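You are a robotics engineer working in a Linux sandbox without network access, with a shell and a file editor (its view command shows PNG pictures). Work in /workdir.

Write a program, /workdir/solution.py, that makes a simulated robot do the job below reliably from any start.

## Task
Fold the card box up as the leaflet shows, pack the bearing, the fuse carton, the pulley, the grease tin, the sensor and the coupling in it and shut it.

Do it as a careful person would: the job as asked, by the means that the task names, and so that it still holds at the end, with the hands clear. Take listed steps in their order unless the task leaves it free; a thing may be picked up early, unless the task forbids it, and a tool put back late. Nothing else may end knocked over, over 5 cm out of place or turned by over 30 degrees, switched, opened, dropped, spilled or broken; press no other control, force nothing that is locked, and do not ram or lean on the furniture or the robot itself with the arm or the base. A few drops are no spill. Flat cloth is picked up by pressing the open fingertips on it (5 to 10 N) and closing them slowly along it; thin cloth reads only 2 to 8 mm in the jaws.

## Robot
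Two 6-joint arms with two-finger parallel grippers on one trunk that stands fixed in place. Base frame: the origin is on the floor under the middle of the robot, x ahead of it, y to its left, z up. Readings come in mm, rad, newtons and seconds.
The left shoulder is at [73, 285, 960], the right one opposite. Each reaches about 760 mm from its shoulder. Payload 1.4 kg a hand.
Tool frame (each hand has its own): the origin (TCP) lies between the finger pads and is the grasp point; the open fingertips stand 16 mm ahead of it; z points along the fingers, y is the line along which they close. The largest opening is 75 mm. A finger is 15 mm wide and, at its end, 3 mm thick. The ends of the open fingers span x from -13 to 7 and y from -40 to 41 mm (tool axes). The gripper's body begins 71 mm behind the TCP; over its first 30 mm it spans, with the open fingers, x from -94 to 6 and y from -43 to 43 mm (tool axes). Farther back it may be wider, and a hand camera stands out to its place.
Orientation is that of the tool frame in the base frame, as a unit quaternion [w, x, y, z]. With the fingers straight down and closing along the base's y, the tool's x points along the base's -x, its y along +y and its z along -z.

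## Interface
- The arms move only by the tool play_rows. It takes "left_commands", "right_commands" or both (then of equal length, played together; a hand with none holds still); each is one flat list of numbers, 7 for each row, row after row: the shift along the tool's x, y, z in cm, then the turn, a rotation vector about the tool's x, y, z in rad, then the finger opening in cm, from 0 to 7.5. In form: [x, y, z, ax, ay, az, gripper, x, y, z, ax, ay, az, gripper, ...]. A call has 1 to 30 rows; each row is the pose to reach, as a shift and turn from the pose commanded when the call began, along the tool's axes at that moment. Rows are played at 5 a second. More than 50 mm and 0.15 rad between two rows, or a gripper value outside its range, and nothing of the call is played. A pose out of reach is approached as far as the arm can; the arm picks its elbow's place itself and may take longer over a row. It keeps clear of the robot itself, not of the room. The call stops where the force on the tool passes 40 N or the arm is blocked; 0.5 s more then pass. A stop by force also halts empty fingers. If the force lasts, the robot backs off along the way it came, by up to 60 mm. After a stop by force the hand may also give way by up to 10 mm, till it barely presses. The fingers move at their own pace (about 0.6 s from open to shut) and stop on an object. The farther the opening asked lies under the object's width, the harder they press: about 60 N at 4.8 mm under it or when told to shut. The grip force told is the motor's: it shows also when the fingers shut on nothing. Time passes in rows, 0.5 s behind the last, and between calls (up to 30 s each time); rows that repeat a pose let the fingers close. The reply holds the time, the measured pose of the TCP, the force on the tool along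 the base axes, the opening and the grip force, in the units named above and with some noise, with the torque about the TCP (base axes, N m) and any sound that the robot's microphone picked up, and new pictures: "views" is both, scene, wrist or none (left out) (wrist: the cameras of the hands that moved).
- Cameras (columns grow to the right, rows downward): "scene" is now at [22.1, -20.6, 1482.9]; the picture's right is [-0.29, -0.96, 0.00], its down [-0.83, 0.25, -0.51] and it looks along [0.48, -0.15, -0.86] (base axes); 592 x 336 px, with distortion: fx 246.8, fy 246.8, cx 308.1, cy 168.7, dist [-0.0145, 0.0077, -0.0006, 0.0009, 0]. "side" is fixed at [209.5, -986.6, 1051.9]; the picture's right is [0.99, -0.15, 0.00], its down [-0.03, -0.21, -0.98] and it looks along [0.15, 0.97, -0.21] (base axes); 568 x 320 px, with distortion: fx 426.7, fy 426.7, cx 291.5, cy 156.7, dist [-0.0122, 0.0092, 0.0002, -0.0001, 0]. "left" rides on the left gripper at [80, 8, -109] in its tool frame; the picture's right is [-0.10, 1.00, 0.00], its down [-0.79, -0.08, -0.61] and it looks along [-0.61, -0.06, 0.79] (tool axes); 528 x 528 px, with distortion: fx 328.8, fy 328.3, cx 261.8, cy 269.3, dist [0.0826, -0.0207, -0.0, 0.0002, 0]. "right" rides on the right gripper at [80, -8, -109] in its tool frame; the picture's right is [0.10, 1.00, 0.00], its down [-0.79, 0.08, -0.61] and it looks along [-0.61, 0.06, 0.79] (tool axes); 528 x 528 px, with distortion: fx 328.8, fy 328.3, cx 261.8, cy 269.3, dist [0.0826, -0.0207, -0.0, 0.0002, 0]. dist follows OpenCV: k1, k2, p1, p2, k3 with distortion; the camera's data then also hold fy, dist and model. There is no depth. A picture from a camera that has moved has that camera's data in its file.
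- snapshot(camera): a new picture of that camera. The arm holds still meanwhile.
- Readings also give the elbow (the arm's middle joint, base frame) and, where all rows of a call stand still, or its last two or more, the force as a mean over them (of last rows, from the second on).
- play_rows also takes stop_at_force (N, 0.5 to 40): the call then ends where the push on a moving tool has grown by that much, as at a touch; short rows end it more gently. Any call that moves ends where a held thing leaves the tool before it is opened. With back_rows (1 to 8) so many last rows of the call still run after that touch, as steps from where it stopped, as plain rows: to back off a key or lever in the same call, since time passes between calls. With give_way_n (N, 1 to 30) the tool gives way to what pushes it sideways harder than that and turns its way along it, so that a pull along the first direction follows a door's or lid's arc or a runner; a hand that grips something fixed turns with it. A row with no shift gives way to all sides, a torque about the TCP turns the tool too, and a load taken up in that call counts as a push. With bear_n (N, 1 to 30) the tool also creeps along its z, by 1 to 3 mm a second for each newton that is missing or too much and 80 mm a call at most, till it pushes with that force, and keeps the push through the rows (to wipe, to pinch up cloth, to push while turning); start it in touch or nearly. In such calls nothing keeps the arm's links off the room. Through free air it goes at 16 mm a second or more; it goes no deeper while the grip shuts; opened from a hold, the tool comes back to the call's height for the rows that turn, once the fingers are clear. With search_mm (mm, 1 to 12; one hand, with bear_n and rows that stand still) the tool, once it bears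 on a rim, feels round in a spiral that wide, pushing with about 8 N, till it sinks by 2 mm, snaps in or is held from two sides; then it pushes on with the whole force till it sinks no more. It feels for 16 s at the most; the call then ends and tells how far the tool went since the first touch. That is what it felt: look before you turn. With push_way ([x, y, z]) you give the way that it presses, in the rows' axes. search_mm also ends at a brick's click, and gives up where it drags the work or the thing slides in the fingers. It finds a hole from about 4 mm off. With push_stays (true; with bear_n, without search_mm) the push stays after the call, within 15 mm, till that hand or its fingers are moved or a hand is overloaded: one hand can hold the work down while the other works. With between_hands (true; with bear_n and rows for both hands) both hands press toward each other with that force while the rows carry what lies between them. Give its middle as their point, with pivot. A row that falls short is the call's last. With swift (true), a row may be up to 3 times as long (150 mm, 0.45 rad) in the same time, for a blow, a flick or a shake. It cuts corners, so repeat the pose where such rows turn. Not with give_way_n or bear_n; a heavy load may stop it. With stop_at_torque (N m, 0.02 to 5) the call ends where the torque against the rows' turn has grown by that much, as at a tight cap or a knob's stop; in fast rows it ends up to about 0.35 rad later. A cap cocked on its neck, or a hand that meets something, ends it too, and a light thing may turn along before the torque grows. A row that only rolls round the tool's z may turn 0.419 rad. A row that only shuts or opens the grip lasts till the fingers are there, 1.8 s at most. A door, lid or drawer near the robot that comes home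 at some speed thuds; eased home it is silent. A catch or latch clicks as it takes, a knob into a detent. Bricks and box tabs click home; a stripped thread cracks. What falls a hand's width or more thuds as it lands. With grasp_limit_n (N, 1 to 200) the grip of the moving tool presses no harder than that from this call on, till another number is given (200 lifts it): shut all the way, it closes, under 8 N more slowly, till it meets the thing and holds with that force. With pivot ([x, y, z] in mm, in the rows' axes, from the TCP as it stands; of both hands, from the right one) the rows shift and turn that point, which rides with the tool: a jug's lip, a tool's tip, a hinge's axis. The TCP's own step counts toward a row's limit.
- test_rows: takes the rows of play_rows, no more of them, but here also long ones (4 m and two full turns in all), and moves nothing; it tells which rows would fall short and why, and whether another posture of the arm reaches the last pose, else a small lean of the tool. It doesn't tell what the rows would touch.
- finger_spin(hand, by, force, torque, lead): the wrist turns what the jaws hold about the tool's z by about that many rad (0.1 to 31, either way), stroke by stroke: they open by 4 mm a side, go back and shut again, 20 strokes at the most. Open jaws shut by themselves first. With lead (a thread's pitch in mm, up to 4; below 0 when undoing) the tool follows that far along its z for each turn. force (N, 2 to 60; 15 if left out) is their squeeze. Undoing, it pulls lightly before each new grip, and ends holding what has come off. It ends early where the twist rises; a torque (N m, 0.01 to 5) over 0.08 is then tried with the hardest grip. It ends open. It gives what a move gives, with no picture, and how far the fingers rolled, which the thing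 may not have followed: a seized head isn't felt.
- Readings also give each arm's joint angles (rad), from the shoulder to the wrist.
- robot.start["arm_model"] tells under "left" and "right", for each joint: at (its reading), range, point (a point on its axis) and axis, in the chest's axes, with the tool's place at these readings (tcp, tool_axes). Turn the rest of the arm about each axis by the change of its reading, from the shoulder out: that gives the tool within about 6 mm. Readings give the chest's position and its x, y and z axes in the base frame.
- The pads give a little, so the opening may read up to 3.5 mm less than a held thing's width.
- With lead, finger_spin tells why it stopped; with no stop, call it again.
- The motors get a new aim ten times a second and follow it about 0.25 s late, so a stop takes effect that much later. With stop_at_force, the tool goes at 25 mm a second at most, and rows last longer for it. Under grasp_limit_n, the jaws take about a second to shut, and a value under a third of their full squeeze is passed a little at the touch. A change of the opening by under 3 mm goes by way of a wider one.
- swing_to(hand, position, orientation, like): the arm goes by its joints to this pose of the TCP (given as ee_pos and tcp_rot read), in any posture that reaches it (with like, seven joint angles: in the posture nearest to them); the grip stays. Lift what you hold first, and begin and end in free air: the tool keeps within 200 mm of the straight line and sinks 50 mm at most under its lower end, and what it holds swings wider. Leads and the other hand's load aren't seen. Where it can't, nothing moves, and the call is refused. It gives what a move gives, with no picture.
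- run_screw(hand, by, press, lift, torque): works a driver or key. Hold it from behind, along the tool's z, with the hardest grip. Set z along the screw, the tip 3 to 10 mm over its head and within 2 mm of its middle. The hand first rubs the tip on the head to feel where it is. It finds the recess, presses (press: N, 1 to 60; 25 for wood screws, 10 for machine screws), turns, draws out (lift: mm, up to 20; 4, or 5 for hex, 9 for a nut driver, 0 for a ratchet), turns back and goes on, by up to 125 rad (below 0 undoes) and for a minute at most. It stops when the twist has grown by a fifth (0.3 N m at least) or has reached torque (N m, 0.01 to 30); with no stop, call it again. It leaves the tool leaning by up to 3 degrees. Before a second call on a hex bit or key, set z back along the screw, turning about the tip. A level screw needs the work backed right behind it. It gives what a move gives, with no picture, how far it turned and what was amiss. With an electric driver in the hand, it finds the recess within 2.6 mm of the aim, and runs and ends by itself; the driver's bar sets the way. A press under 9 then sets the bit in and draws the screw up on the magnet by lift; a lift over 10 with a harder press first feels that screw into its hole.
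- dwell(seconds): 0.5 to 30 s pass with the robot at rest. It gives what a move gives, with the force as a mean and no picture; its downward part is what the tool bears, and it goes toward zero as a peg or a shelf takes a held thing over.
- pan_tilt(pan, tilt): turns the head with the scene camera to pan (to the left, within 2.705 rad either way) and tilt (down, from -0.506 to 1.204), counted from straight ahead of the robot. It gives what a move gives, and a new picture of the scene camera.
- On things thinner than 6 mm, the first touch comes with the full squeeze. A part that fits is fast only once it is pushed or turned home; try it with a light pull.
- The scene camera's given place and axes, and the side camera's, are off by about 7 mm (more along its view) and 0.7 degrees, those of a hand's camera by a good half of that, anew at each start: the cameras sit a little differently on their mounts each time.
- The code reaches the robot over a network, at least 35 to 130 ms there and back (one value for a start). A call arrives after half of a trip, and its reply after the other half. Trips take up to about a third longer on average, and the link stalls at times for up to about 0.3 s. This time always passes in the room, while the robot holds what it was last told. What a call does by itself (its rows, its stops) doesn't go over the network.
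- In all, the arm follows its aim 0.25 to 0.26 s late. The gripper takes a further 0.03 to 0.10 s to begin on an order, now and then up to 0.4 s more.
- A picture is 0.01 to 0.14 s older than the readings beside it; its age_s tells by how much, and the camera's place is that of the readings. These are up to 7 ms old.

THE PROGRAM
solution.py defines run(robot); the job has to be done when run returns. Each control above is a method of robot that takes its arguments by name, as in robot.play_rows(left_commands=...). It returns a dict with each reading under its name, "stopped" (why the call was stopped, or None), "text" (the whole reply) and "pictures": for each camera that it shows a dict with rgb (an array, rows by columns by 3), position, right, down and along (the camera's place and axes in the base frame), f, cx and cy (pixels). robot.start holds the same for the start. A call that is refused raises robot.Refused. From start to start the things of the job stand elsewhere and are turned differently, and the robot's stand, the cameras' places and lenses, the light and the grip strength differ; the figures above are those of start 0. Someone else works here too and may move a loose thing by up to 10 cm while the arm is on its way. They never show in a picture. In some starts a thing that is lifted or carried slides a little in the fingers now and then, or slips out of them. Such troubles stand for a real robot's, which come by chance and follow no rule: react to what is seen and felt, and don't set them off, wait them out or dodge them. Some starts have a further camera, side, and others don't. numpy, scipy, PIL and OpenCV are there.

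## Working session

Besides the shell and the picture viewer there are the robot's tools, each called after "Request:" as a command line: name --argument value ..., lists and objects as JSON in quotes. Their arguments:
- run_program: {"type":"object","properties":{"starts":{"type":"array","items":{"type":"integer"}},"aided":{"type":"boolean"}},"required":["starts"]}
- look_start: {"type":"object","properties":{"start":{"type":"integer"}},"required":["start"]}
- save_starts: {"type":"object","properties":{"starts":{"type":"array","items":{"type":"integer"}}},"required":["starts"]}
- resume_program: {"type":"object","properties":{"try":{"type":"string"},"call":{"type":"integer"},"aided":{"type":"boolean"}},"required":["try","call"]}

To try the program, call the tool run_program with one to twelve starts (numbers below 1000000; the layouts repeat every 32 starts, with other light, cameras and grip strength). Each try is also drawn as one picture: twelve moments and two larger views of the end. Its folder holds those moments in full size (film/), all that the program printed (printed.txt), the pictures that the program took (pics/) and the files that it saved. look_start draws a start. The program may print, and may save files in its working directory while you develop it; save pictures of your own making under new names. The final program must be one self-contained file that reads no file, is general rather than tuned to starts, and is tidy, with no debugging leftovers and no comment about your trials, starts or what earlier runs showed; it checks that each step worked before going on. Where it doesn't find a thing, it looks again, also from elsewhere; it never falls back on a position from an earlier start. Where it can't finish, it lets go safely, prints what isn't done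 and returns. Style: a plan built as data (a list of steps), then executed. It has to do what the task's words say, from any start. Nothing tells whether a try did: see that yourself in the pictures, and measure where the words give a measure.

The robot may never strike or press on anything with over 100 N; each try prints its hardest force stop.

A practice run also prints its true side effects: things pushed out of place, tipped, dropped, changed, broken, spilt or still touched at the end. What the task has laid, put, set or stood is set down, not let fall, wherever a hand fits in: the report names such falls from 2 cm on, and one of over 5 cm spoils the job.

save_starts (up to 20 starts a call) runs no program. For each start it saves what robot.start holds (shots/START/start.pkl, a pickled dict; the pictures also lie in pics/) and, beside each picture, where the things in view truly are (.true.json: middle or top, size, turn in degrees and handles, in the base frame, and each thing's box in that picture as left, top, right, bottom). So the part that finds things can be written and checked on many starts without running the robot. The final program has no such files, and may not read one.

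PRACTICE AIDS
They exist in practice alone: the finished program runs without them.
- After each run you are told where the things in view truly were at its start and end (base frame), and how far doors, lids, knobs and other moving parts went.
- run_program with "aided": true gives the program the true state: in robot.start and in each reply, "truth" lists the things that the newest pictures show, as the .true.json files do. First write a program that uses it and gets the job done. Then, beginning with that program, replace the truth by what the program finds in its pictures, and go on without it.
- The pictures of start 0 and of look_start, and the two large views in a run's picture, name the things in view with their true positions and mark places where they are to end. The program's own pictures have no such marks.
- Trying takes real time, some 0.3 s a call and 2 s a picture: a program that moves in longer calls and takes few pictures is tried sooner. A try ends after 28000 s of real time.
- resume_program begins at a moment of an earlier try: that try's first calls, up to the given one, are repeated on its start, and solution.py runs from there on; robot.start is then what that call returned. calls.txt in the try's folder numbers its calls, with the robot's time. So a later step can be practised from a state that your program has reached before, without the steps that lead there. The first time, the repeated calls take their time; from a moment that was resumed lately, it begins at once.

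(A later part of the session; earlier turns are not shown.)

```bash
cd /workdir; cat dev/x_dev.py | head -120; cat dev/lg.sh; ls runs | tail -15
```

```text
import pickle, os, sys, time, glob
from PIL import Image
np.set_printoptions(precision=1, suppress=True, linewidth=200)
TRUTH = {'side_r': 'right side', 'side_l': 'left side', 'ear_fr': 'right front ear', 'ear_fl': 'left front ear', 'ear_br': 'right back ear', 'ear_bl': 'left back ear', 'front': 'front wall', 'top': 'wall top', 'inner': 'inner wall', 'back': 'back wall', 'lid': 'lid', 'wing_r': 'right lid wing', 'wing_l': 'left lid wing', 'tuck': 'lid flap'}
SHORT = {'card box ' + v: k for k, v in TRUTH.items()}
LOG = []
def log(*a):
    with open('log.txt', 'a') as f: f.write(' '.join(map(str, a)) + '\n')
def ints(v): return '[' + ' '.join(str(int(round(a))) for a in v) + ']'


class Dev(Cell):
    calls = 0; time = 0; truth = []; known = {}; box = None

    def call(self, name, **kw):
        r = super().call(name, **kw); self.calls += 1
        if r.get('stopped'):
            for h, a in self.arms.items():
                (p0, R0), (p1, R1) = a.kin.forward(a.q), a.kin.forward(a.told)
                log('   lag', h, ints(p1 - p0), round(np.linalg.norm(p1 - p0)), round(np.linalg.norm(rotvec(R0.T @ R1)), 2), ints((a.told - a.q) * 1000), ints(a.force), len(kw.get(h + '_commands', [])) // 7)
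        extra = [l for l in r['text'].split('\n') if not l.startswith(('time_s', 'left_', 'right_', 'chest', 'head pan', 'taken', 'stops so')) and 'joints allow' not in l]
        if extra: log('   !!', self.calls, str(extra)[:200])
        self.truth = r.get('truth', [])
        self.known = {**self.known, **{SHORT[t['name']]: t['now'] for t in self.truth if t['name'] in SHORT}}
        for t in self.truth:
            if t['name'] == 'card box': self.box = [*t['centre'], t['yaw'], t['tilt']]
        if 'time_s' in r: self.time = r['time_s']
        return r

    def settle(self, hand):
        a = self.arms[hand]; e = a.q - a.goal; d = lambda: a.kin.forward(a.q)[0] - a.kin.forward(a.goal)[0]; d0 = d()
        super().settle(hand); log('   settle', hand, ints(e * 1000), ints(a.lead * 1000), d0, d())

    def told(self, folds=None):
        now = {SHORT[t['name']]: t['now'] for t in self.truth if t['name'] in SHORT}
        return ' '.join(f'{k}:{v:.0f}' for k, v in now.items() if abs(v) > 1.5 and k not in self.world.locked and (not folds or k in folds)) + (f' box {ints(self.box)}' if self.box else '')


class DevLookout(Lookout):
    def picture(self, camera):
        pic = super().picture(camera); c = self.cell; d = c.reply['pictures'][camera]
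        if not os.environ.get('DRY'):
            pickle.dump(dict(camera=camera, data={k: v for k, v in d.items() if k != 'rgb'}, jpg=cv2.imencode('.png', d['rgb'])[1], slack=pic.slack, truth=c.truth, x=self.world.x.copy(), P=np.float32(self.world.P), locked=self.world.locked,
                q={h: a.q.copy() for h, a in c.arms.items()}, width={h: a.width for h, a in c.arms.items()}, kin={h: self.world.kin[h].__dict__ for h in HANDS}), open(f'p{c.calls:03d}_{camera}.pkl', 'wb'))
        return pic

    def glance(self, hand):
        p = self.world.pose
        try: super().glance(hand)
        finally: log('   glance', self.cell.calls, hand, self.world.pose - p)

    def survey(self, folds=()):
        c = self.cell; c.known = {}; super().survey(folds); A = self.world.angles()
        log(f'SURVEY {c.calls} t {c.time:.0f} cpu {time.process_time():.0f}', ints(self.world.pose), c.box and self.world.pose - np.array(c.box)[[0, 1, 3]], ' '.join(f'{k}:{v:.0f}' + (f'({c.known[k]:.0f})' if k in c.known else '') for k, v in A.items() if k not in self.world.locked and (abs(v) > 3 or abs(c.known.get(k, 0)) > 3)), 'lying', len(c.lying), 'packed', len(c.packed))
        if not os.environ.get('DRY'):
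            keep = dict(calls=c.calls, world={k: v for k, v in self.world.__dict__.items() if k != 'kin'}, kin={h: self.world.kin[h].__dict__ for h in HANDS}, blocks=c.blocks, tray=tuple(self.tray), leaflet=self.leaflet and tuple(self.leaflet), home=c.packer.home, counted=self.counted,
                        lying={k: tuple(v) for k, v in c.lying.items()}, packed={k: tuple(v) for k, v in c.packed.items()}, arms={h: {k: v for k, v in a.__dict__.items() if k not in ('world', 'kin')} for h, a in c.arms.items()})
            pickle.dump(keep, open(f'state_{c.calls}.pkl', 'wb'))


def felt(c, hand):
    a = c.arms[hand]; J = a.kin.levers(a.q)
    return c.world.box()[0].T @ np.linalg.lstsq(J / STIFFNESS[:, None] / FRICTION[:, None], (a.told - a.q - a.lead - a.trim) / FRICTION, rcond=None)[0]


class DevFolder(Folder):
    def note(self, what, way):
        c = self.cell; log(f'  {c.calls} {what} at', ints(c.at(self.hand)[0]), 'err', ints(self.error(way)), 'felt', ints(felt(c, self.hand)), f'w {c.arms[self.hand].width:.1f}', *(('hold', ints(c.at(self.holder)[0] - self.holding.p)) if self.holder else ()), c.told())

    def engage(self, hand, choice, hold, first):
        w = pick(first, choice)
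        log(f'> {self.cell.calls} {hand} p', ints(w.p), 'z', ints(w.R[:, 2] * 100), 'x', ints(w.R[:, 0] * 100), *(('hold', ints(hold.p), ints(hold.R[:, 2] * 100), ints(hold.R[:, 0] * 100), round(hold.force[2])) if hold else ()))
        super().engage(hand, choice, hold, first)

    def station(self, judge, fair=2.6):
        def spy():
            v = judge(); tried.append(f'{ints(self.world.pose)}{v[0]:.1f}'); return v
        tried = []; t = time.process_time()
        try: return super().station(spy, fair)
        finally: log('  station', *tried[:12], len(tried), f'{time.process_time() - t:.1f}s')


class DevPacker(Packer):
    def note(self, what, hand, way):
        c = self.cell; log(f'  {c.calls} {what} {hand} at', ints(c.at(hand)[0]), 'err', ints(c.at(hand)[0] - way.p), 'z', ints(way.R[:, 2] * 100), f'w {c.arms[hand].width:.1f}')


def make(robot, path=None):
    if not path: c = Dev(robot)
    else:
        d = pickle.load(open(path, 'rb')); c = Dev.__new__(Dev); c.robot = robot; c.reply = robot.start; c.heard = ''; c.load = None; kin = {}
        for h in HANDS: kin[h] = Kinematics.__new__(Kinematics); kin[h].__dict__.update(d['kin'][h])
        c.world = World(kin); c.world.__dict__.update(d['world']); c.calls = d['calls']; c.arms = {}; c.blocks = d['blocks']
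        c.lying, c.packed = ({k: Sighting(*v) for k, v in d[n].items()} for n in ('lying', 'packed'))
        for h in HANDS:
            a = c.arms[h] = Arm.__new__(Arm); a.__dict__.update({'adrift': False, **d['arms'][h]}); a.world = c.world; a.kin = kin[h]
            if robot.start['time_s'] > 0:
                q = a.q.copy(); a.read(robot.start)
                if np.abs(q - a.q).max() > .004: print('REPLAY DIFFERS', h, (a.q - q) * 1000); a.relax()
    l = DevLookout(c); f = DevFolder(c, l); p = DevPacker(c, l, f)
    c.packer = p
    if path: l.tray = Sighting(*d['tray']); l.leaflet = d.get('leaflet') and Sighting(*d['leaflet']); p.home = d.get('home'); l.counted = d.get('counted', 0)
    def noted(step):
        def action():
            log('==', step.what)
            try: step.action()
            except (ValueError, IndexError): import traceback; log('#### BUG', traceback.format_exc()); raise
        return step._replace(action=action)
    return c, l, f, p, [noted(s) for s in build_plan(c, l, f, p)]


def job(robot, path=None, upto=None, start=None):
    c, l, f, p, plan = make(robot, path)
    global print
    say = print
    def print(*a): log('##', *a)
    if upto: plan = plan[:[s.what for s in plan].index(upto) + 1]
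    if start: plan = plan[[s.what for s in plan].index(start):]
#!/bin/bash
# compact log of a run: dev/lg.sh run_prefix [from pattern] [to pattern]
cd /workdir; for d in $(ls -d runs/${1:-$(ls runs | tail -1 | cut -c1-3)}*); do echo "--- $d"; awk -v a="${2:-.}" -v b="${3:-NEVERMATCH}" '$0~a{p=1} p&&$0~b{exit} p' $d/log.txt | grep -v "settle\|glance\|station\| table at\|^calibrated" | python3 -c "
import sys,re
for l in sys.stdin:
    l=l.rstrip()
    l=re.sub(r'(side_[rl]|ear_..):(8[1-9]|9[0-3])(\((8[1-9]|9[0-3])\))?(?![\d(])','',l)
    l=re.sub(r'front:(89|90|91) |top:8[1-4] |inner:9[5-8] ','',l) if 'roll' not in l and 'rock' not in l else l
    l=re.sub(r' 74[12] ',' ',l); l=re.sub(r'the commanded pose is now the measured one|\(the readings are from after the stop\)|lying 6 packed 0| cpu \d+','',l)
    l=re.sub(r'(hold \[[^]]*\]) \[[^]]*\] \[[^]]*\]',r'\1',l)
    if l.startswith('  ') and '${BOX:-0}'=='0': l=re.sub(r' box \[.*','',l)
    print(re.sub(' +',' ',l)[:${W:-150}])
"; tail -3 $d/printed.txt | cut -c1-200; done; date
077_start81
077_start82
077_start85
078_start44
078_start47
078_start48
078_start54
078_start56
078_start57
078_start59
078_start60
078_start61
078_start62
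078_start63
078_start74
```

```bash
cd /workdir; grep -n -i -A14 "pack the coupling" runs/078_start48/log.txt | cut -c1-260 | head -90
```

```text
294:== pack the coupling
295-  station [405 90 13]1.6 1 0.3s
296-   settle right [3 -3 15 -15 19 0] [4 13 8 -9 9 9] [-0.4 -1.9 -2.5] [ 0.4 -0.4 -1.7]
297-  614 took right at [50 -244 10] err [1 1 0] z [13 -12 -98] w 28.9
298-   lag left [4 -1 1] 5 0.01 [15 11 -14 9 -2 6] [0 0 0] 0
299-   lag right [-60 79 -1] 100 0.2 [195 59 -107 41 -24 -5] [5 2 -1] 14
300-   !! 616 ['stopped in row 10 (right hand): the held thing left the tool; the commanded pose is now the measured one']
301:## pack the coupling: stopped in row 10 (right hand): the held thing left the tool; the commanded pose is now the measured one
302-SURVEY 618 t 1490 cpu 225 [405 91 14] [11.6  5.7 -0.5] side_r:91 side_l:90 ear_fr:84 ear_fl:81 ear_br:88 ear_bl:82 front:85 top:105 inner:92 back:43 wing_r:96(94) wing_l:95(94) tuck:64(66) lying 1 packed 5
303:== pack the coupling
304-  station [405 91 14]1.1 1 0.3s
305-   settle right [-2 -12 8 -3 1 7] [4 13 8 -9 9 9] [ 1.  -0.5  3.7] [-1.7 -0.8 -3.3]
306-  625 took right at [51 -213 13] err [6 4 3] z [13 -12 -98] w 28.9
307-   lag left [0 0 0] 0 0.0 [0 0 0 0 1 0] [0 0 0] 0
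308-   lag right [-50 65 -11] 83 0.2 [164 86 -119 40 -13 -32] [3 2 0] 13
309-   !! 627 ['stopped in row 10 (right hand): the held thing left the tool; the commanded pose is now the measured one']
310:## pack the coupling: stopped in row 10 (right hand): the held thing left the tool; the commanded pose is now the measured one
311-SURVEY 629 t 1511 cpu 227 [405 91 14] [11.6  5.9 -0.4] side_r:91 side_l:90 ear_fr:84 ear_fl:81 ear_br:87 ear_bl:81 front:85 top:105 inner:92 back:43 wing_r:96(94) wing_l:95(94) tuck:64(66) lying 1 packed 5
312:== pack the coupling
313-  station [405 91 14]1.6 1 0.4s
314:## pack the coupling: the coupling is not where it should be
315-SURVEY 634 t 1520 cpu 229 [405 91 14] [11.8  5.9 -0.4] side_r:91 side_l:90 ear_fr:84 ear_fl:81 ear_br:87 ear_bl:81 front:85 top:105 inner:92 back:43 wing_r:95(94) wing_l:95(94) tuck:64(66) lying 1 packed 5
316:== pack the coupling
317-  station [405 91 14]1.6 1 0.4s
318:## pack the coupling: the coupling is not where it should be
319-SURVEY 639 t 1529 cpu 231 [405 91 14] [11.7  6.  -0.4] side_r:91 side_l:90 ear_fr:84 ear_fl:81 ear_br:87 ear_bl:81 front:84 top:105 inner:92 back:44 wing_r:95(94) wing_l:95(94) tuck:64(66) lying 1 packed 5
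320:== pack the coupling
321-  station [405 91 14]1.6 1 0.3s
322:## pack the coupling: the coupling is not where it should be
323-SURVEY 644 t 1538 cpu 232 [405 91 14] [11.7  6.1 -0.4] side_r:91 side_l:90 ear_fr:84 ear_fl:81 ear_br:86 ear_bl:80 front:84 top:105 inner:92 back:44 wing_r:95(94) wing_l:95(94) tuck:64(66) lying 1 packed 5
324:== pack the coupling
325-  station [405 91 14]1.6 1 0.3s
326:## pack the coupling: the coupling is not where it should be
327-SURVEY 649 t 1547 cpu 234 [405 91 14] [11.7  6.1 -0.4] side_r:91 side_l:90 ear_fr:84 ear_fl:81 ear_br:86 ear_bl:80 front:84 top:105 inner:92 back:44 wing_r:95(94) wing_l:95(94) tuck:64(66) lying 1 packed 5
328:== pack the coupling
329-  station [405 91 14]1.6 1 0.4s
330:## pack the coupling: the coupling is not where it should be
331-SURVEY 654 t 1556 cpu 235 [405 91 14] [11.7  6.1 -0.4] side_r:91 side_l:90 ear_fr:84 ear_fl:81 ear_br:86 ear_bl:80 front:84 top:105 inner:92 back:44 wing_r:95(94) wing_l:95(94) tuck:64(66) lying 1 packed 5
332:== pack the coupling
333-  station [405 91 14]1.6 1 0.3s
334:## pack the coupling: the coupling is not where it should be
335-SURVEY 659 t 1565 cpu 237 [405 91 14] [11.7  6.1 -0.4] side_r:91 side_l:90 ear_fr:84 ear_fl:81 ear_br:85 ear_bl:80 front:84 top:105 inner:92 back:44 wing_r:95(94) wing_l:95(94) tuck:64(66) lying 1 packed 5
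336:== pack the coupling
337-  station [405 91 14]1.6 1 0.4s
338:## pack the coupling: the coupling is not where it should be
339-SURVEY 664 t 1574 cpu 239 [405 91 14] [11.7  6.1 -0.3] side_r:91 side_l:90 ear_fr:84 ear_fl:81 ear_br:85 ear_bl:80 front:84 top:105 inner:92 back:44 wing_r:95(94) wing_l:95(94) tuck:64(66) lying 1 packed 5
340:== pack the coupling
341-  station [405 91 14]1.6 1 0.3s
342:## pack the coupling: the coupling is not where it should be
343-SURVEY 669 t 1583 cpu 240 [405 91 14] [11.6  6.2 -0.4] side_r:91 side_l:90 ear_fr:84 ear_fl:81 ear_br:84 ear_bl:79 front:84 top:105 inner:92 back:44 wing_r:95(94) wing_l:95(94) tuck:64(66) lying 1 packed 5
344:== pack the coupling
345-  station [405 91 14]1.6 1 0.3s
346:## pack the coupling: the coupling is not where it should be
347-SURVEY 674 t 1592 cpu 241 [405 91 14] [11.7  6.3 -0.4] side_r:91 side_l:90 ear_fr:84 ear_fl:81 ear_br:84 ear_bl:79 front:84 top:105 inner:92 back:44 wing_r:95(94) wing_l:95(94) tuck:64(66) lying 1 packed 5
348:== pack the coupling
349-  station [405 91 14]1.6 1 0.3s
350:## pack the coupling: the coupling is not where it should be
351-SURVEY 679 t 1601 cpu 243 [405 91 14] [11.7  6.2 -0.4] side_r:91 side_l:90 ear_fr:84 ear_fl:81 ear_br:84 ear_bl:79 front:84 top:105 inner:92 back:44 wing_r:95(94) wing_l:95(94) tuck:64(66) lying 1 packed 5
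352:== pack the coupling
353-  station [405 91 14]1.6 1 0.3s
354:## pack the coupling: the coupling is not where it should be
355-SURVEY 684 t 1610 cpu 245 [405 91 14] [11.8  6.1 -0.4] side_r:91 side_l:90 ear_fr:84 ear_fl:81 ear_br:83 ear_bl:79 front:84 top:105 inner:92 back:44 wing_r:95(94) wing_l:95(94) tuck:64(66) lying 1 packed 5
356:== pack the coupling
357-  station [405 91 14]1.6 1 0.4s
358:## pack the coupling: the coupling is not where it should be
359-SURVEY 689 t 1620 cpu 247 [405 91 14] [11.6  6.3 -0.4] side_r:91 side_l:90 ear_fr:84 ear_fl:81 ear_br:83 ear_bl:79 front:84 top:105 inner:92 back:44 wing_r:95(94) wing_l:95(94) tuck:64(66) lying 1 packed 5
360:== pack the coupling
361-  station [405 91 14]1.6 1 0.4s
362:## pack the coupling: the coupling is not where it should be
363-SURVEY 694 t 1629 cpu 248 [405 91 14] [11.8  6.2 -0.4] side_r:91 side_l:90 ear_fr:84 ear_fl:81 ear_br:82 ear_bl:79 front:84 top:105 inner:92 back:44 wing_r:95(94) wing_l:95(94) tuck:64(66) lying 1 packed 5
364:== pack the coupling
365-  station [405 91 14]1.6 1 0.3s
366:## pack the coupling: the coupling is not where it should be
367-SURVEY 699 t 1638 cpu 250 [405 91 14] [11.7  6.1 -0.4] side_r:91 side_l:90 ear_fr:84 ear_fl:81 ear_br:82 ear_bl:79 front:84 top:105 inner:92 back:44 wing_r:95(94) wing_l:95(94) tuck:64(66) lying 1 packed 5
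368:== pack the coupling
369-  station [405 91 14]1.6 1 0.4s
370:## pack the coupling: the coupling is not where it should be
371-SURVEY 704 t 1647 cpu 251 [405 91 14] [11.7  6.1 -0.4] side_r:91 side_l:90 ear_fr:84 ear_fl:81 ear_br:82 ear_bl:79 front:84 top:105 inner:92 back:44 wing_r:95(94) wing_l:95(94) tuck:64(66) lying 1 packed 5
372:== pack the coupling
373-  station [405 91 14]1.6 1 0.3s
374:## pack the coupling: the coupling is not where it should be
375-SURVEY 709 t 1656 cpu 253 [405 91 14] [11.7  6.1 -0.4] side_r:91 side_l:90 ear_fr:84 ear_fl:81 ear_br:81 ear_bl:79 front:84 top:105 inner:92 back:44 wing_r:95(94) wing_l:95(94) tuck:64(66) lying 1 packed 5
376:== pack the coupling
377-  station [405 91 14]1.6 1 0.4s
378:## pack the coupling: the coupling is not where it should be
379-SURVEY 714 t 1666 cpu 254 [405 91 14] [11.7  6.1 -0.4] side_r:91 side_l:90 ear_fr:84 ear_fl:81 ear_br:81 ear_bl:78 front:84 top:105 inner:92 back:44 wing_r:95(94) wing_l:95(94) tuck:64(66) lying 1 packed 5
380:FAILED could not pack the coupling
```

```bash
cd /workdir; grep -n -A9 "raise the right side" runs/078_start74/log.txt | cut -c1-330 | head -80
```

```text
38:== raise the right side
39-  station [352 113 -118]1.2 1 1.5s
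40-> 105 right p [151 30 64] z [-57 0 -82] x [0 100 0] hold [-18 -22 4] [2 21 -98] [-7 -98 -21] -20
41-   settle left [5 1 9 -6 -2 1] [4 13 8 -9 -9 -9] [-2.9 -0.6 -2. ] [-1.1  0.2 -1.1]
42-   glance 109 left [ 0.2 -0.5 -0.2]
43-   settle left [-1 -1 -10 7 -2 -5] [4 13 8 -9 -9 -9] [ 2.6 -1.2  2.2] [ 0.8 -1.2  0.5]
44-   settle right [-8 -6 -5 18 -7 -5] [4 13 8 -9 -9 -9] [ 0.7 -1.7  0.5] [ 0.7 -1.7  0.5]
45-   glance 114 right [-0.8 -0.2  0.2]
46-  117 reached 153.1 at [62 25 15] err [2 -5 -9] felt [2 -1 2] w 0.0 hold [1 -1 -3] side_r:59 box [353 104 741 -119 0]
47-SURVEY 128 t 306 cpu 68 [352 113 -118] [-0.8  8.8  0.7] side_r:55(56) lying 6 packed 0
48:== raise the right side
49-  station [352 113 -118]1.4 1 1.2s
50-> 128 right p [153 0 61] z [-57 0 -82] x [82 0 -57] hold [-54 0 3] [0 0 -100] [-8 -100 0] -20
51-   settle left [-1 5 -5 1 -4 -1] [4 13 8 -9 -9 -9] [ 0.6 -0.6 -0.8] [ 0.6 -0.6 -0.8]
52-   glance 130 left [-0.6 -1.   0.1]
53-   settle left [1 2 -3 -2 -5 3] [4 13 8 -9 -9 9] [ 0.6 -1.8 -0.2] [ 0.6 -1.8 -0.2]
54-   settle right [-2 5 3 -5 -3 -3] [4 13 8 -9 -9 -9] [-0.1 -0.6 -1.7] [-0.1 -0.6 -1.7]
55-   glance 134 right [-0.3  1.7 -0.1]
56-  137 reached 150.0 at [59 -1 20] err [-2 -1 -4] felt [0 0 0] w 0.0 hold [4 0 -3] side_r:59 box [353 104 741 -119 0]
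57-SURVEY 148 t 359 cpu 74 [352 113 -118] [-1.   8.7  0.7] side_r:51(52) lying 6 packed 0
58:== raise the right side
59-  station [352 113 -118]1.4 1 1.6s
60-> 148 right p [154 30 59] z [-57 0 -82] x [-52 -77 36] hold [-18 0 3] [0 0 -100] [-8 -100 0] -20
61-   settle left [-3 3 1 3 -3 -3] [4 13 8 -9 -9 -9] [-1.1  1.2 -1.1] [-1.1  1.2 -1.1]
62-   glance 150 left [ 0.2  0.4 -0.1]
63-   settle left [-1 -1 5 0 -5 -6] [-1 13 8 -9 -9 -9] [-1.5  0.7 -0.3] [-1.5  0.7 -0.3]
64-   settle right [-1 7 -4 6 -1 3] [4 13 8 -9 -9 9] [-0.2 -0.4 -1.8] [-0.2 -0.4 -1.8]
65-   glance 154 right [-0.4  0.1  0. ]
66-  157 reached 150.8 at [61 33 18] err [1 3 -6] felt [0 0 -1] w 0.0 hold [1 -2 -3] side_r:41 box [353 104 741 -119 0]
67-SURVEY 168 t 413 cpu 81 [352 113 -118] [-1.1  9.4  0.7] side_r:44(46) lying 6 packed 0
68:== raise the right side
69-  station [352 113 -118]1.5 1 2.1s
70-> 168 right p [156 0 54] z [-71 0 -71] x [71 0 -71] hold [-36 0 4] [2 21 -98] [-7 -98 -21] -20
71-   settle left [-3 9 -4 0 -3 -4] [4 13 8 -9 -9 -9] [ 0.3  0.9 -2.2] [-2.2 -0.2 -3.4]
72-   glance 172 left [-0.1 -1.2 -0. ]
73-   settle left [2 -9 0 2 -1 13] [4 13 8 -9 -2 9] [ 0.4 -1.8  3. ] [-0.5 -0.5  0.8]
74-   settle right [-5 1 -2 9 -9 -6] [4 13 8 -9 -9 -9] [-0.4 -1.4 -1.1] [-0.4 -1.4 -1.1]
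75-   glance 177 right [-1.2  1.6 -0.2]
76-  180 reached 150.2 at [63 -1 18] err [2 -1 -7] felt [2 0 1] w 0.0 hold [3 -2 -3] side_r:59 box [352 104 741 -119 0]
77-SURVEY 191 t 471 cpu 90 [351 114 -118] [-0.9  9.6  0.7] side_r:49(51) lying 6 packed 0
78:== raise the right side
79-  station [351 114 -118]1.4 1 1.4s
80-> 191 right p [154 30 59] z [-50 -29 -82] x [15 -96 25] hold [-18 0 4] [2 21 -98] [-7 -98 -21] -20
81-   settle left [-2 5 3 -3 -4 -1] [4 13 8 -9 -9 -9] [-1.   0.8 -2.2] [-0.9  0.5 -2. ]
82-   glance 195 left [ 0.5 -0.4 -0.1]
83-   settle left [2 -5 -2 2 -1 -1] [4 13 8 -9 -9 -9] [ 0.5 -1.4  2.1] [ 0.  -0.6  0.8]
84-   settle right [-2 2 3 -4 -1 6] [4 13 8 -9 -9 9] [ 0.  -0.5 -0.8] [ 0.  -0.5 -0.8]
85-   glance 200 right [ 0.7 -0.1  0.2]
86-  208 reached 149.4 at [56 34 23] err [2 4 14] felt [-5 -2 -10] w 0.0 hold [1 -3 -3] side_r:151 ear_br:-42 ear_fr:-47 box [352 105 741 -119 0]
87-SURVEY 219 t 533 cpu 96 [352 114 -118] [-1.1  9.1  0.7] side_r:90(90) ear_fr:-25(-24) ear_br:-21(-21) lying 6 packed 0
```

```bash
cd /workdir; sed -n 1,37p runs/078_start74/log.txt | cut -c1-200; for s in 63 61; do grep -n -B12 -A9 "raise the right side" runs/078_start$s/log.txt | grep -v "settle\|glance\|station" | cut -c1-200 | head -34; done
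```

```text
   !! 5 ["left hand out of reach, approached as far as the arm can: row 8 (row 8: the arm would meet the robot's body; short by 13.0 mm and 0.052 rad)"]
calibrated 45 68.3 {'bearing': '[438 -240 744]', 'fuse carton': '[530 -232 744]', 'pulley': '[430 -160 744]', 'grease tin': '[520 -152 744]', 'sensor': '[425 -80 744]', 'coupling': '[518 -72 744]'} Si
SURVEY 47 t 71 cpu 15 [402 309 -120] [-4.3 10.2  0.2]  lying 6 packed 0
== draw the tray aside
   settle right [1 -2 3 -2 -7 0] [4 13 -8 -9 -9 -9] [0.  1.8 0.2] [0.  1.8 0.2]
  49 rim right at [473 373 3] err [-1 -2 -2] z [0 0 -100] w 2.5
  51 tray right at [592 443 4] err [1 1 -1] z [0 0 -100] w 2.5
SURVEY 54 t 90 cpu 16 [402 309 -120] [-4.3 10.2  0.2]  lying 6 packed 0
== lift the right side
> 54 left p [0 0 63] z [0 0 -100] x [17 -98 0]
   settle left [0 -1 7 -6 -4 0] [4 13 8 -9 -9 -9] [-1.1 -0.5 -1.2] [-1.1 -0.5 -1.2]
   glance 56 left [-0.4 -0.3 -0. ]
  58 slid at [196 48 1] err [-3 3 -2] felt [0 0 -12] w 65.8  box [352 142 741 -120 0]
  station [402 309 -120]inf [402 129 -120]5.7 [402 174 -120]inf [372 129 -120]5.6 [402 219 -120]inf [432 129 -120]inf [372 174 -120]inf [402 264 -120]inf [432 174 -120]inf [372 219 -120]inf [402 309 -
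## lift the right side: the box had to be slid to a better place
SURVEY 69 t 142 cpu 36 [350 151 -119] [-1.9  8.5  0.7]  lying 6 packed 0
== lift the right side
> 69 left p [0 0 63] z [0 0 -100] x [50 -87 0]
   settle left [-6 -2 8 -4 -6 -2] [4 13 8 -9 -9 9] [-0.8  1.5 -0.7] [-0.8  1.5 -0.7]
   glance 71 left [ 0.9 -1.1  0.1]
  72 slid at [35 20 1] err [-5 -2 -2] felt [1 0 -13] w 65.9  box [353 105 741 -119 0]
  station [350 151 -119]inf [380 121 -119]3.6 [380 166 -119]inf [425 121 -119]6.2 [425 166 -119]inf [380 211 -119]inf [425 211 -119]inf [380 256 -119]inf [455 106 -119]9.3 [425 256 -119]inf [350 106 -
## lift the right side: the box had to be slid to a better place
SURVEY 82 t 187 cpu 55 [351 113 -119] [-1.3  8.1  0.4]  lying 6 packed 0
== lift the right side
  station [351 113 -119]2.2 1 1.7s
> 82 right p [127 0 34] z [-12 -17 -98] x [2 -98 17] hold [-36 0 4] [26 18 -95] [63 -77 2] -20
   settle left [-2 -4 6 -2 -1 4] [4 13 8 -9 -9 9] [-0.8  0.5  0.3] [-0.8  0.5  0.3]
   glance 84 left [ 0.2  0.4 -0.1]
   settle left [-1 -1 5 -6 -1 -2] [-4 13 8 -9 -9 -9] [-0.3  0.2 -0.4] [-0.3  0.2 -0.4]
   settle right [-1 -2 3 1 2 2] [4 13 8 -9 -9 9] [-0.5 -1.   0.1] [-0.5 -1.   0.1]
   glance 88 right [0.4 0.1 0. ]
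  89 table at [126 -1 3] err [1 -1 -1] felt [0 0 -4] w 47.5 hold [-1 -4 -4]  box [352 105 741 -119 0]
  90 pry 0.86 lean 7 at [103 2 25] err [-11 2 12] felt [-10 -1 -1] w 48.5 hold [1 -4 -4] side_r:39 box [352 105 741 -119 0]
  93 table at [126 -1 3] err [2 -1 -1] felt [0 0 -4] w 47.5 hold [-1 -3 -4] side_r:15 box [353 105 741 -119 0]
  94 pry 0.26 lean 7 at [53 1 29] err [-59 1 12] felt [-3 -1 -2] w 47.8 hold [1 -4 -3] side_r:116 box [353 105 741 -119 0]
SURVEY 105 t 248 cpu 61 [352 113 -118] [-0.8  9.2  0.7] side_r:57(58) lying 6 packed 0
48-  122 pry -0.02 lean 7 at [16 4 28] err [-96 4 11] felt [0 0 -2] w 48.0 hold [-2 0 -1] side_r:65 box [383 116 741 -113 0]
50-  126 table at [121 -1 6] err [-4 -1 0] felt [0 0 -5] w 48.2 hold [-6 1 -1] side_r:48 box [383 115 741 -113 0]
51-  127 pry -0.03 lean 11 at [9 4 38] err [-102 4 19] felt [0 0 0] w 48.0 hold [-3 0 -1] side_r:66 box [383 115 741 -113 0]
53-  131 table at [121 -2 5] err [-4 -2 -1] felt [1 0 -3] w 48.2 hold [-6 0 -2] side_r:46 box [383 114 741 -113 0]
54-  132 pry -0.03 lean 9 at [11 5 34] err [-100 5 16] felt [0 0 -1] w 48.0 hold [-3 0 -1] side_r:67 box [383 114 741 -113 0]
56-  136 table at [122 -3 7] err [-3 -3 -1] felt [1 0 -4] w 48.2 hold [-6 1 -2] side_r:48 box [383 114 741 -113 0]
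57-  137 pry -0.02 lean 13 at [8 6 43] err [-103 6 23] felt [0 0 -1] w 48.0 hold [-4 0 -1] side_r:68 box [383 113 741 -113 0]
59-SURVEY 150 t 318 cpu 49 [396 113 -114] [13.1  2.5 -0.5] side_r:56(56) lying 6 packed 0
60:== raise the right side
62-> 150 right p [151 0 63] z [-57 0 -82] x [0 -100 0] hold [-18 0 4] [2 21 -98] [-9 -97 -21] -20
68-  165 reached 149.9 at [60 3 19] err [0 3 -4] felt [0 0 -1] w 0.0 hold [2 -3 0] side_r:68 box [383 111 741 -113 0]
69-SURVEY 176 t 376 cpu 54 [397 114 -114] [13.6  3.  -0.8] side_r:58(58) back:3(0) lid:-3(-0) lying 6 packed 0
70:== raise the right side
72-> 176 right p [150 0 64] z [-57 0 -82] x [0 100 0] hold [0 0 3] [0 0 -100] [-9 -100 0] -20
78-  189 reached 149.6 at [60 -7 19] err [0 -7 -4] felt [-1 1 -2] w 0.0 hold [3 -1 1] side_r:68 box [383 111 741 -113 0]
79-SURVEY 200 t 434 cpu 61 [396 114 -114] [13.   2.9 -0.6] side_r:61(62) lying 6 packed 0
80:== raise the right side
82-> 200 right p [149 0 66] z [-71 0 -71] x [0 -100 0] hold [0 0 3] [0 0 -100] [-9 -100 0] -20
88-  215 reached 152.9 at [51 5 22] err [-4 5 9] felt [-5 -1 -8] w 0.0 hold [1 1 1] side_r:156 ear_br:-62 ear_fr:-62 box [383 111 741 -113 0]
89-SURVEY 226 t 493 cpu 66 [396 114 -114] [13.5  3.  -0.7] side_r:91(92) ear_fr:-32(-32) ear_br:-31(-32) lying 6 packed 0
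145-> 286 right p [127 -20 35] z [-11 34 -93] x [-4 -94 -34] hold [-36 0 4] [55 17 -82] [29 -96 0] -20
151-  299 table at [126 -21 4] err [1 -1 0] felt [0 0 -6] w 48.1 hold [-1 -6 -3]  box [344 177 741 -89 0]
152-  300 pry -0.00 lean 7 at [19 -9 45] err [-95 11 30] felt [0 0 0] w 48.1 hold [1 -6 -2] side_r:3 box [344 177 741 -89 0]
154-  303 table at [128 -18 6] err [3 2 -1] felt [-1 0 -6] w 47.9 hold [-1 -7 -3] side_r:3 box [344 177 741 -89 0]
155-  304 pry 0.44 lean 11 at [63 -15 44] err [-51 5 27] felt [-6 1 -4] w 48.3 hold [0 -7 -2] side_r:95 box [344 177 741 -89 0]
156-SURVEY 315 t 762 cpu 151 [357 178 -88] [12.   4.4  0.6] side_r:52(51) lying 6 packed 0
157:== raise the right side
159-> 315 right p [153 0 61] z [-57 0 -82] x [0 -100 0] hold [0 0 4] [8 19 -98] [37 -92 -15] -20
165-  326 reached 152.5 at [58 -3 18] err [-4 -3 -8] felt [0 0 0] w 0.0 hold [0 -1 -1] side_r:54 box [345 174 741 -89 0]
166-SURVEY 337 t 816 cpu 156 [357 179 -88] [11.7  4.7  0.6] side_r:52(52) lying 6 packed 0
167:== raise the right side
169-> 337 right p [152 0 61] z [-71 0 -71] x [0 -100 0] hold [-18 0 4] [8 19 -98] [-40 -89 -21] -20
175-  355 reached 155.5 at [56 3 17] err [2 3 12] felt [-4 0 -8] w 0.0 hold [0 -1 -1] side_r:156 ear_br:-64 ear_fr:-64 box [345 175 741 -89 0]
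176-SURVEY 366 t 879 cpu 161 [358 180 -89] [12.8  4.9  0.4] side_r:91(93) ear_fr:-32(-33) ear_br:-32(-33) inner:3(-0) lying 6 packed 0
```

```bash
cd /workdir; grep -h "reached" runs/078_*/log.txt | cut -c1-150; cat src/f_move.py
```

```text
  84 reached 147.8 at [57 1 22] err [4 1 17] felt [-4 1 -9] w 0.0 hold [-3 -3 -4] side_r:148 ear_br:-35 ear_fr:-35 box [392 94 741 -84 0]
  136 reached 159.0 at [-61 -31 13] err [-7 -1 7] felt [7 1 -13] w 0.0 hold [0 -6 -6] side_l:159 ear_fl:-72 side_r:88 ear_bl:-71 ear_fr:-17 box [393 9
  109 reached 152.7 at [52 4 21] err [-2 4 16] felt [-4 1 -10] w 0.0 hold [-4 -2 -2] side_r:154 ear_br:-54 ear_fr:-54 box [353 80 741 -90 0]
  183 reached 157.7 at [-54 -1 16] err [0 -1 10] felt [3 0 -10] w 0.0 hold [0 -5 -3] side_l:159 side_r:91 ear_fl:-72 ear_bl:-72 ear_fr:-28 box [354 81
  102 reached 142.7 at [66 29 20] err [12 -1 15] felt [-5 2 -10] w 0.0 hold [0 -3 -3] side_r:146 ear_br:-27 ear_fr:-27 box [364 82 741 -78 0]
  153 reached 157.1 at [-61 0 14] err [-7 0 6] felt [7 0 -12] w 0.0 hold [0 -3 -4] side_l:159 ear_bl:-72 ear_fl:-72 side_r:87 ear_fr:-12 box [365 81 7
  96 reached 153.1 at [52 4 21] err [-3 4 9] felt [-5 -1 -10] w 0.0 hold [2 -4 -4] side_r:154 ear_br:-55 ear_fr:-55 box [377 84 741 -114 0]
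  150 reached 145.9 at [-67 -1 17] err [-13 -1 12] felt [6 1 -13] w 0.0 hold [1 -3 -4] side_l:147 side_r:91 ear_fl:-28 ear_bl:-28 ear_fr:-28 box [377 
  131 reached 143.7 at [65 -2 20] err [12 -2 14] felt [-4 2 -10] w 0.0 hold [-3 -4 -4] side_r:144 ear_fr:-22 ear_br:-22 box [390 81 741 -74 0]
  184 reached 156.4 at [-58 -2 15] err [-4 -2 6] felt [6 0 -10] w 0.0 hold [2 -2 -5] side_l:157 ear_fl:-66 ear_bl:-65 side_r:86 ear_br:-9 box [391 81 
  114 reached 154.1 at [50 3 21] err [-3 3 14] felt [-3 0 -9] w 0.0 hold [-3 -3 -3] side_r:153 ear_br:-52 ear_fr:-52 box [405 103 741 -101 0]
  172 reached 145.5 at [-66 -2 18] err [-12 -2 13] felt [5 1 -11] w 0.0 hold [0 -2 -4] side_l:146 side_r:90 ear_fl:-26 ear_fr:-26 ear_bl:-26 box [408 
  97 reached 149.5 at [57 -2 21] err [3 -2 16] felt [-4 1 -9] w 0.0 hold [1 0 -1] side_r:149 ear_fr:-37 ear_br:-37 box [378 161 741 -89 0]
  165 reached 156.0 at [-57 -26 16] err [-3 4 6] felt [6 0 -10] w 0.0 hold [1 -7 -5] side_l:158 ear_fl:-70 side_r:88 ear_bl:-70 ear_fr:-18 box [382 10
  124 reached 149.0 at [60 5 20] err [6 5 14] felt [-2 -1 -9] w 0.0 hold [-2 -2 -3] side_r:150 ear_br:-41 ear_fr:-41 box [348 103 741 36 0]
  194 reached 152.2 at [-51 6 22] err [3 6 14] felt [6 0 -13] w 0.0 hold [1 -4 -3] side_l:152 ear_bl:-49 side_r:89 ear_fl:-49 ear_fr:-19 box [375 5 74
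  326 reached 152.5 at [58 -3 18] err [-4 -3 -8] felt [0 0 0] w 0.0 hold [0 -1 -1] side_r:54 box [345 174 741 -89 0]
  355 reached 155.5 at [56 3 17] err [2 3 12] felt [-4 0 -8] w 0.0 hold [0 -1 -1] side_r:156 ear_br:-64 ear_fr:-64 box [345 175 741 -89 0]
  431 reached 155.6 at [-60 1 16] err [-6 1 8] felt [8 1 -12] w 0.0 hold [2 -2 -3] side_l:159 side_r:92 ear_bl:-72 ear_fl:-72 ear_fr:-33 ear_br:-33 bo
  88 reached 147.8 at [65 -31 17] err [12 -1 12] felt [-6 1 -11] w 0.0 hold [0 -2 -2] side_r:147 ear_fr:-28 ear_br:-28 box [422 60 741 -92 0]
  145 reached 146.9 at [-63 -4 19] err [-9 -4 14] felt [5 1 -12] w 0.0 hold [1 -6 -5] side_l:148 side_r:87 ear_fl:-35 ear_bl:-35 ear_fr:-13 box [422 5
  165 reached 149.9 at [60 3 19] err [0 3 -4] felt [0 0 -1] w 0.0 hold [2 -3 0] side_r:68 box [383 111 741 -113 0]
  189 reached 149.6 at [60 -7 19] err [0 -7 -4] felt [-1 1 -2] w 0.0 hold [3 -1 1] side_r:68 box [383 111 741 -113 0]
  215 reached 152.9 at [51 5 22] err [-4 5 9] felt [-5 -1 -8] w 0.0 hold [1 1 1] side_r:156 ear_br:-62 ear_fr:-62 box [383 111 741 -113 0]
  269 reached 139.7 at [-68 -1 21] err [-14 -1 16] felt [3 0 -11] w 0.0 hold [6 -4 -6] side_l:145 side_r:92 ear_bl:-24 ear_fl:-24 ear_br:-32 ear_fr:-3
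  117 reached 153.1 at [62 25 15] err [2 -5 -9] felt [2 -1 2] w 0.0 hold [1 -1 -3] side_r:59 box [353 104 741 -119 0]
  137 reached 150.0 at [59 -1 20] err [-2 -1 -4] felt [0 0 0] w 0.0 hold [4 0 -3] side_r:59 box [353 104 741 -119 0]
  157 reached 150.8 at [61 33 18] err [1 3 -6] felt [0 0 -1] w 0.0 hold [1 -2 -3] side_r:41 box [353 104 741 -119 0]
  180 reached 150.2 at [63 -1 18] err [2 -1 -7] felt [2 0 1] w 0.0 hold [3 -2 -3] side_r:59 box [352 104 741 -119 0]
  208 reached 149.4 at [56 34 23] err [2 4 14] felt [-5 -2 -10] w 0.0 hold [1 -3 -3] side_r:151 ear_br:-42 ear_fr:-47 box [352 105 741 -119 0]
  267 reached 143.1 at [-67 -3 18] err [-14 -3 13] felt [5 1 -13] w 0.0 hold [2 -3 -3] side_l:145 side_r:90 ear_fl:-25 ear_fr:-24 ear_bl:-25 box [353 


# ---------------------------------------------------------------------------------------------
# Moving the arms
# ---------------------------------------------------------------------------------------------
FRICTION = vec(.004, .013, .008, .009, .009, .009)   # how far each joint trails its command (rad)
STIFFNESS = vec(80, 80, 80, 10, 10, 10) * 1000       # N mm / rad
SWEEP = vec(1, 1, .8, .5, .5, .3)                    # how much room each joint's turn takes
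LAG = 138.                                           # mm between command and tool at which the arm counts as blocked
Way = namedtuple('Way', 'p R grip force folds pace', defaults=(np.zeros(3), {}, 25.))
Way.__doc__ = """A waypoint in the box frame: fingertips, tool axes, opening, force to exert, folds by then, mm a row."""


def pick(way, i):
    """Some of the candidates that a waypoint holds side by side."""
    one = lambda a, rank: a[i] if a.ndim > rank else a
    return way._replace(p=one(way.p, 1), R=one(way.R, 2), force=one(way.force, 1))


class Arm:
    """What one arm was told and where it got to. Poses are those of the fingertips, as they truly lie."""

    def __init__(self, hand, world, reading):
        self.hand, self.world, self.kin = hand, world, world.kin[hand]
        self.read(reading)
        self.told = self.q.copy()       # the commanded joint angles
        self.goal = self.q.copy()       # the joint angles that the command is meant to bring about
        self.lead = np.zeros(6)         # the part of the command that overcomes friction
        self.push = np.zeros(6)         # the part that overcomes a load
        self.trim = np.zeros(6)         # the part that makes good what was left over
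        self.grip = self.width
        self.adrift = False             # whether the robot may have cut a command short

    def read(self, reading):
        get = lambda name: reading[f'{self.hand}_{name}']
        q = np.array(get('joint angles'), float)[self.kin.JOINTS]
        J = self.kin.levers(q, np.zeros(3))
        self.q = q + J @ np.linalg.solve(J.T @ J + 1e4 * np.eye(3), get('ee_pos') - self.kin.forward(q)[0])
        self.width, self.force = float(get('grip_width')), np.array(get('wrist_force'), float)

    @property
    def slack(self):
        return np.tanh((self.told - self.q) / .004)

    def true(self, q, slack=0.0):
        p, R = self.world.tool(self.hand, q, slack)
        return p + R @ TIP, R

    @property
    def pose(self):
        return self.true(self.q, self.slack)

    @property
    def aimed(self):
        return self.true(self.goal, self.lead / FRICTION)

    def joints(self, p, R):
        """Motor angles that put the fingertips at a pose, and their margin to the joints' ends."""
        t, Q = self.world.stand(self.hand)
        q, margin = self.kin.inverse((p - R @ TIP - t) @ Q, Q.T @ R)
        motor = q - self.world.bias(self.hand, q - self.world.x[OFFSET[self.hand]])
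        return motor, np.minimum(margin + .05, self.kin.margin(motor))

    def bend(self, q, force):
        """How far the joints give when the fingertips exert a force."""
        return apply(self.kin.levers(q), force) / STIFFNESS

    def lag(self, q, push):
        """How far the command lies from the tool under a push."""
        return np.linalg.norm(self.kin.forward(q + push)[0] - self.kin.forward(q)[0], axis=-1) + 1e-6

    @property
    def borne(self):
        """The share of the force asked for that the fingertips meet with."""
        now, asked = (push @ self.kin.levers(self.q) for push in (self.told - self.q - self.lead - self.trim, self.push))
        return now @ asked / (asked @ asked)

    def body(self, q=None, grip=None):
        q = self.goal if q is None else q
        return placed(body(self.kin, q + self.world.bias(self.hand, q), self.grip if grip is None else grip), *self.world.stand(self.hand))

    def command(self, goal, push):
        """The joint command for the next goal, each joint led by its friction."""
        self.lead = np.clip(self.lead + 12 * (goal + PLAY * self.lead / FRICTION - self.goal), -FRICTION, FRICTION)
        self.goal, self.push = goal + PLAY * self.lead / FRICTION, push
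        return np.clip(self.goal + self.lead + self.trim + push, self.kin.limits[:, 0] + .01, self.kin.limits[:, 1] - .01)

    def rows_needed(self, a, b, shift, angle):
        (p0, R0), (p1, R1) = self.kin.forward(a), self.kin.forward(b)
        return int(max(1, np.ceil(np.linalg.norm(p1 - p0) / shift), np.ceil(np.linalg.norm(rotvec(R0.T @ R1)) / angle)))

    def rows(self, commands):
        """Rows for play_rows from joint commands, each with the opening as its seventh number."""
        p0, R0 = self.kin.forward(self.told)
        out = []
        for command in commands:
            p, R = self.kin.forward(command[:6])
            out += [*(R0.T @ (p - p0) / 10), *rotvec(R0.T @ R), np.clip(command[6] / 10, 0, 7.5)]
        self.told, self.grip = commands[-1][:6], commands[-1][6]
        return [float(v) for v in out]

    def relax(self):
        """Take the measured pose for the commanded one."""
        self.told, self.goal, (self.lead, self.push, self.trim) = self.q.copy(), self.q.copy(), np.zeros((3, 6))
```

```bash
cd /workdir; grep -H "^## pack.*\(held thing\|slipped\|missed\)" runs/0[67]*/log.txt | cut -c1-150; grep -c "took" runs/0[67]*/log.txt | awk -F: '{s+=$2} END {print s, "grasps"}'; grep -A8 "^PARTS" old/src_077/e_things.py | cut -c1-70; for s in 44 47 48 56 59 61 54 57 62 60; do grep -B1 "reached" runs/078_start$s/log.txt | awk '/glance/{g=$2} /reached/{printf "%s calls %d r=%s | ", "'$s'", $1-g, $3} END {print ""}'; done
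```

```text
runs/075_start41/log.txt:## pack the sensor: stopped in row 5 (right hand): the held thing left the tool; the commanded pose is now the measured one
runs/075_start52/log.txt:## pack the bearing: stopped in row 13 (right hand): the held thing left the tool; the commanded pose is now the measured one
runs/077_start34/log.txt:## pack the grease tin: stopped in row 5 (right hand): the held thing left the tool; the commanded pose is now the measured o
runs/078_start44/log.txt:## pack the fuse carton: the fuse carton was missed
runs/078_start48/log.txt:## pack the coupling: stopped in row 10 (right hand): the held thing left the tool; the commanded pose is now the measured on
runs/078_start48/log.txt:## pack the coupling: stopped in row 10 (right hand): the held thing left the tool; the commanded pose is now the measured on
runs/078_start63/log.txt:## pack the coupling: stopped in row 5 (right hand): the held thing left the tool; the commanded pose is now the measured one
148 grasps
PARTS = {
    'bearing': Part(42, 42, 16, (-52, 37), [(42, 42, 0, 16, STEEL), (3
    'fuse carton': Part(52, 34, 18, (-48, -22), [(52, 34, 0, 18, YELLO
    'pulley': Part(38, 38, 20, (0, 42), [(38, 38, 0, 13, BLACK), (22, 
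    'grease tin': Part(44, 44, 19, (52, 36), [(43, 43, 0, 13, STEEL), 
    'sensor': Part(52, 28, 18, (48, -24), [(46, 28, 0, 18, ORANGE)]),
    'coupling': Part(30, 30, 22, (0, -20), [(30, 30, 0, 9, BLUE), (29,
}
TRAY_SIZE, TRAY_FLOOR, TRAY_RIM = vec(210, 270), 4., 12.
44 calls 9 r=147.8 | 44 calls 8 r=159.0 | 
47 calls 9 r=152.7 | 47 calls 8 r=157.7 | 
48 calls 8 r=142.7 | 48 calls 7 r=157.1 | 
56 calls 9 r=143.7 | 56 calls 7 r=156.4 | 
59 calls 9 r=149.5 | 59 calls 7 r=156.0 | 
61 calls 2 r=152.5 | 61 calls 9 r=155.5 | 61 calls 8 r=155.6 | 
54 calls 7 r=153.1 | 54 calls 9 r=145.9 | 
57 calls 9 r=154.1 | 57 calls 9 r=145.5 | 
62 calls 9 r=147.8 | 62 calls 9 r=146.9 | 
60 calls 9 r=149.0 | 60 calls 7 r=152.2 | 
```

```bash
cd /workdir; W=190 dev/lg.sh 078_start59 "raise the left side" "crease the front" | head -40; W=190 dev/lg.sh 078_start44 "fold the front left" "crease the front" | head -20; cat src/g_cell.py | sed -n 1,257p | grep -n "def " 
```

```text
--- runs/078_start59
== raise the left side
> 148 left p [-158 -30 45] z [57 0 -82] x [0 -100 0] hold [0 0 4] -20
 165 reached 156.0 at [-57 -26 16] err [-3 4 6] felt [6 0 -10] w 0.0 hold [1 -7 -5] side_l:158 ear_fl:-70 ear_bl:-70 ear_fr:-18
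SURVEY 176 t 389 [384 103 -75] [ 2.4 -3.6 0.1] side_l:92(94) ear_fr:-20(-18) ear_fl:0(-39) ear_br:-16(-18) ear_bl:-38(-39) 
== fold the back right ear in
> 176 left p [-90 0 86] z [-4 0 -100] x [0 -100 0]
 181 pinched at [-90 2 33] err [0 2 2] felt [0 0 -2] w 2.2 ear_bl:-39 ear_fl:-39 
 182 slid at [-63 46 36] err [0 5 3] felt [0 0 -3] w 2.2 ear_bl:-39 ear_fl:-39 
## fold the back right ear in: the box had to be slid to a better place
SURVEY 192 t 424 [386 90 -105] [ 2.4 -3.4 -0.5] ear_fr:-11(-18) ear_fl:17(-39) ear_br:-17(-18) ear_bl:-37 
== fold the back right ear in
> 192 right p [105 107 81] z [-12 19 -97] x [39 -89 -22] hold [-18 -22 4] -12
 202 twisted at [79 40 28] err [6 -3 -3] felt [1 -1 1] w 12.7 hold [0 -3 -2] ear_br:152 ear_fl:-39
SURVEY 213 t 487 [388 87 -107] [ 2.8 -3.3 -0. ] ear_fr:-17(-18) ear_fl:17(-39) ear_bl:-37(-39) 
== fold the front right ear in
> 213 left p [-91 0 86] z [-1 0 -100] x [0 -100 0]
 217 pinched at [-90 1 31] err [2 1 0] felt [0 0 0] w 2.2 ear_bl:-39 ear_fl:-39 
 218 slid at [-86 -23 31] err [1 1 -2] felt [0 0 0] w 2.2 ear_bl:-39 ear_fl:-39 
## fold the front right ear in: the box had to be slid to a better place
SURVEY 228 t 525 [386 87 -92] [ 1.1 -2.8 -0.3] ear_fr:-18(-18) ear_fl:16(-39) ear_bl:-39(-39) 
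== fold the front right ear in
> 228 right p [110 -107 80] z [-17 -19 -97] x [38 89 -24] hold [-36 44 4] -12
 238 twisted at [77 -41 30] err [4 1 -2] felt [1 0 1] w 13.0 hold [1 -1 0] ear_fr:143 ear_bl:-39 
SURVEY 249 t 586 [388 86 -91] [ 1.9 -2.8 -0.8] ear_fl:-41(-38) ear_bl:-38 
== fold the front left ear in
> 249 left p [-111 -100 82] z [11 -13 -98] x [-76 63 -17] hold [36 22 4] -12
 262 twisted at [-82 -46 36] err [-8 -4 4] felt [0 1 -3] w 19.7 hold [0 -3 -3] ear_fl:-14 side_l:123 
SURVEY 273 t 651 [390 85 -91] [ 3.2 -3.2 -0. ] side_l:93(94) ear_fl:76(-14) ear_bl:-38(-38) 
== fold the back left ear in
> 273 left p [-110 101 82] z [4 19 -98] x [-41 -89 -19] hold [36 -22 5] -12
 283 twisted at [-76 42 29] err [-2 -1 -2] felt [-1 -1 1] w 13.0 hold [1 -5 -3] ear_bl:145 
SURVEY 294 t 714 [387 86 -89] [ 2.2 -3.4 -0.4] ear_fl:-15(-14) inner:3(0) 
FAILED could not raise the front wall 484 1239.2
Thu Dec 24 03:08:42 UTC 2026
--- runs/078_start44
== fold the front left ear in
> 218 left p [-112 -101 81] z [-2 0 -100] x [-67 74 2] hold [36 22 5] -12
 228 twisted at [-65 -68 41] err [9 -26 9] felt [-4 4 -7] w 12.2 hold [-1 -2 -3] ear_fl:-11 side_l:125 
SURVEY 239 t 575 [402 107 -96] [ 4.2 0.3 -0.4] side_l:93(94) ear_fl:-15(-14) ear_bl:-37(-39) 
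== fold the front left ear in
> 239 left p [-90 0 86] z [-5 0 -100] x [0 -100 0]
 242 pinched at [-90 0 30] err [0 0 -1] felt [0 0 0] w 2.1 ear_bl:-39 ear_fl:-14 
 243 slid at [-77 4 31] err [-1 -1 -1] felt [0 0 1] w 2.1 ear_bl:-39 ear_fl:-14 
## fold the front left ear in: the box had to be slid to a better place
SURVEY 253 t 611 [418 93 -89] [ 3.9 -0.1 -0.2] ear_fl:-14(-14) ear_bl:-37(-39) front:-3(0) 
== fold the front left ear in
> 253 left p [-99 -108 81] z [12 -15 -98] x [-66 73 -20] hold [36 22 4] -12
 266 twisted at [-74 -41 34] err [-1 1 2] felt [-1 1 -1] w 12.3 hold [0 0 -2] ear_fl:141 
SURVEY 277 t 672 [415 92 -88] [ 2.7 0.1 -0.5] ear_bl:-37(-39) 
== fold the back left ear in
> 277 left p [-94 0 86] z [10 0 -100] x [0 -100 0]
 280 pinched at [-95 -2 30] err [0 -2 -1] felt [0 0 1] w 2.1 ear_bl:-39 
 281 slid at [-45 -41 32] err [-3 -1 0] felt [0 0 -1] w 2.1 ear_bl:-39 
## fold the back left ear in: the box had to be slid to a better place
6:    def __init__(self, robot):
16:    def call(self, name, **arguments):
30:    def wait(self, seconds):
34:    def to_base(self, p, R):
38:    def to_box(self, p, R):
42:    def at(self, hand):
45:    def play(self, tracks, swift=False, **options):
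72:    def move(self, ways, **options):
94:    def settle(self, hand):
102:    def parts(self):
106:    def room(self, balls, spared=0):
111:    def things_room(self, balls):
116:    def card_room(self, balls, folds={}, touching=()):
121:    def solve(self, hand, ways):
132:    def clear(self, hand, ways, q, push, touching, margin=3.):
144:    def route(self, hand, target, grip, load):
148:        def clearance(q):
155:        def lifted(q, height, back):
164:        def leg(i, j):
195:    def travel(self, hand, target, grip, load=None):
212:    def joints(self, hand, way):
215:    def reach(self, hand, way):
218:    def parked(self, hand):
222:    def park(self, *hands):
227:    def stretch(self, hand, wall, poses):
233:    def slides(self, walls):
```

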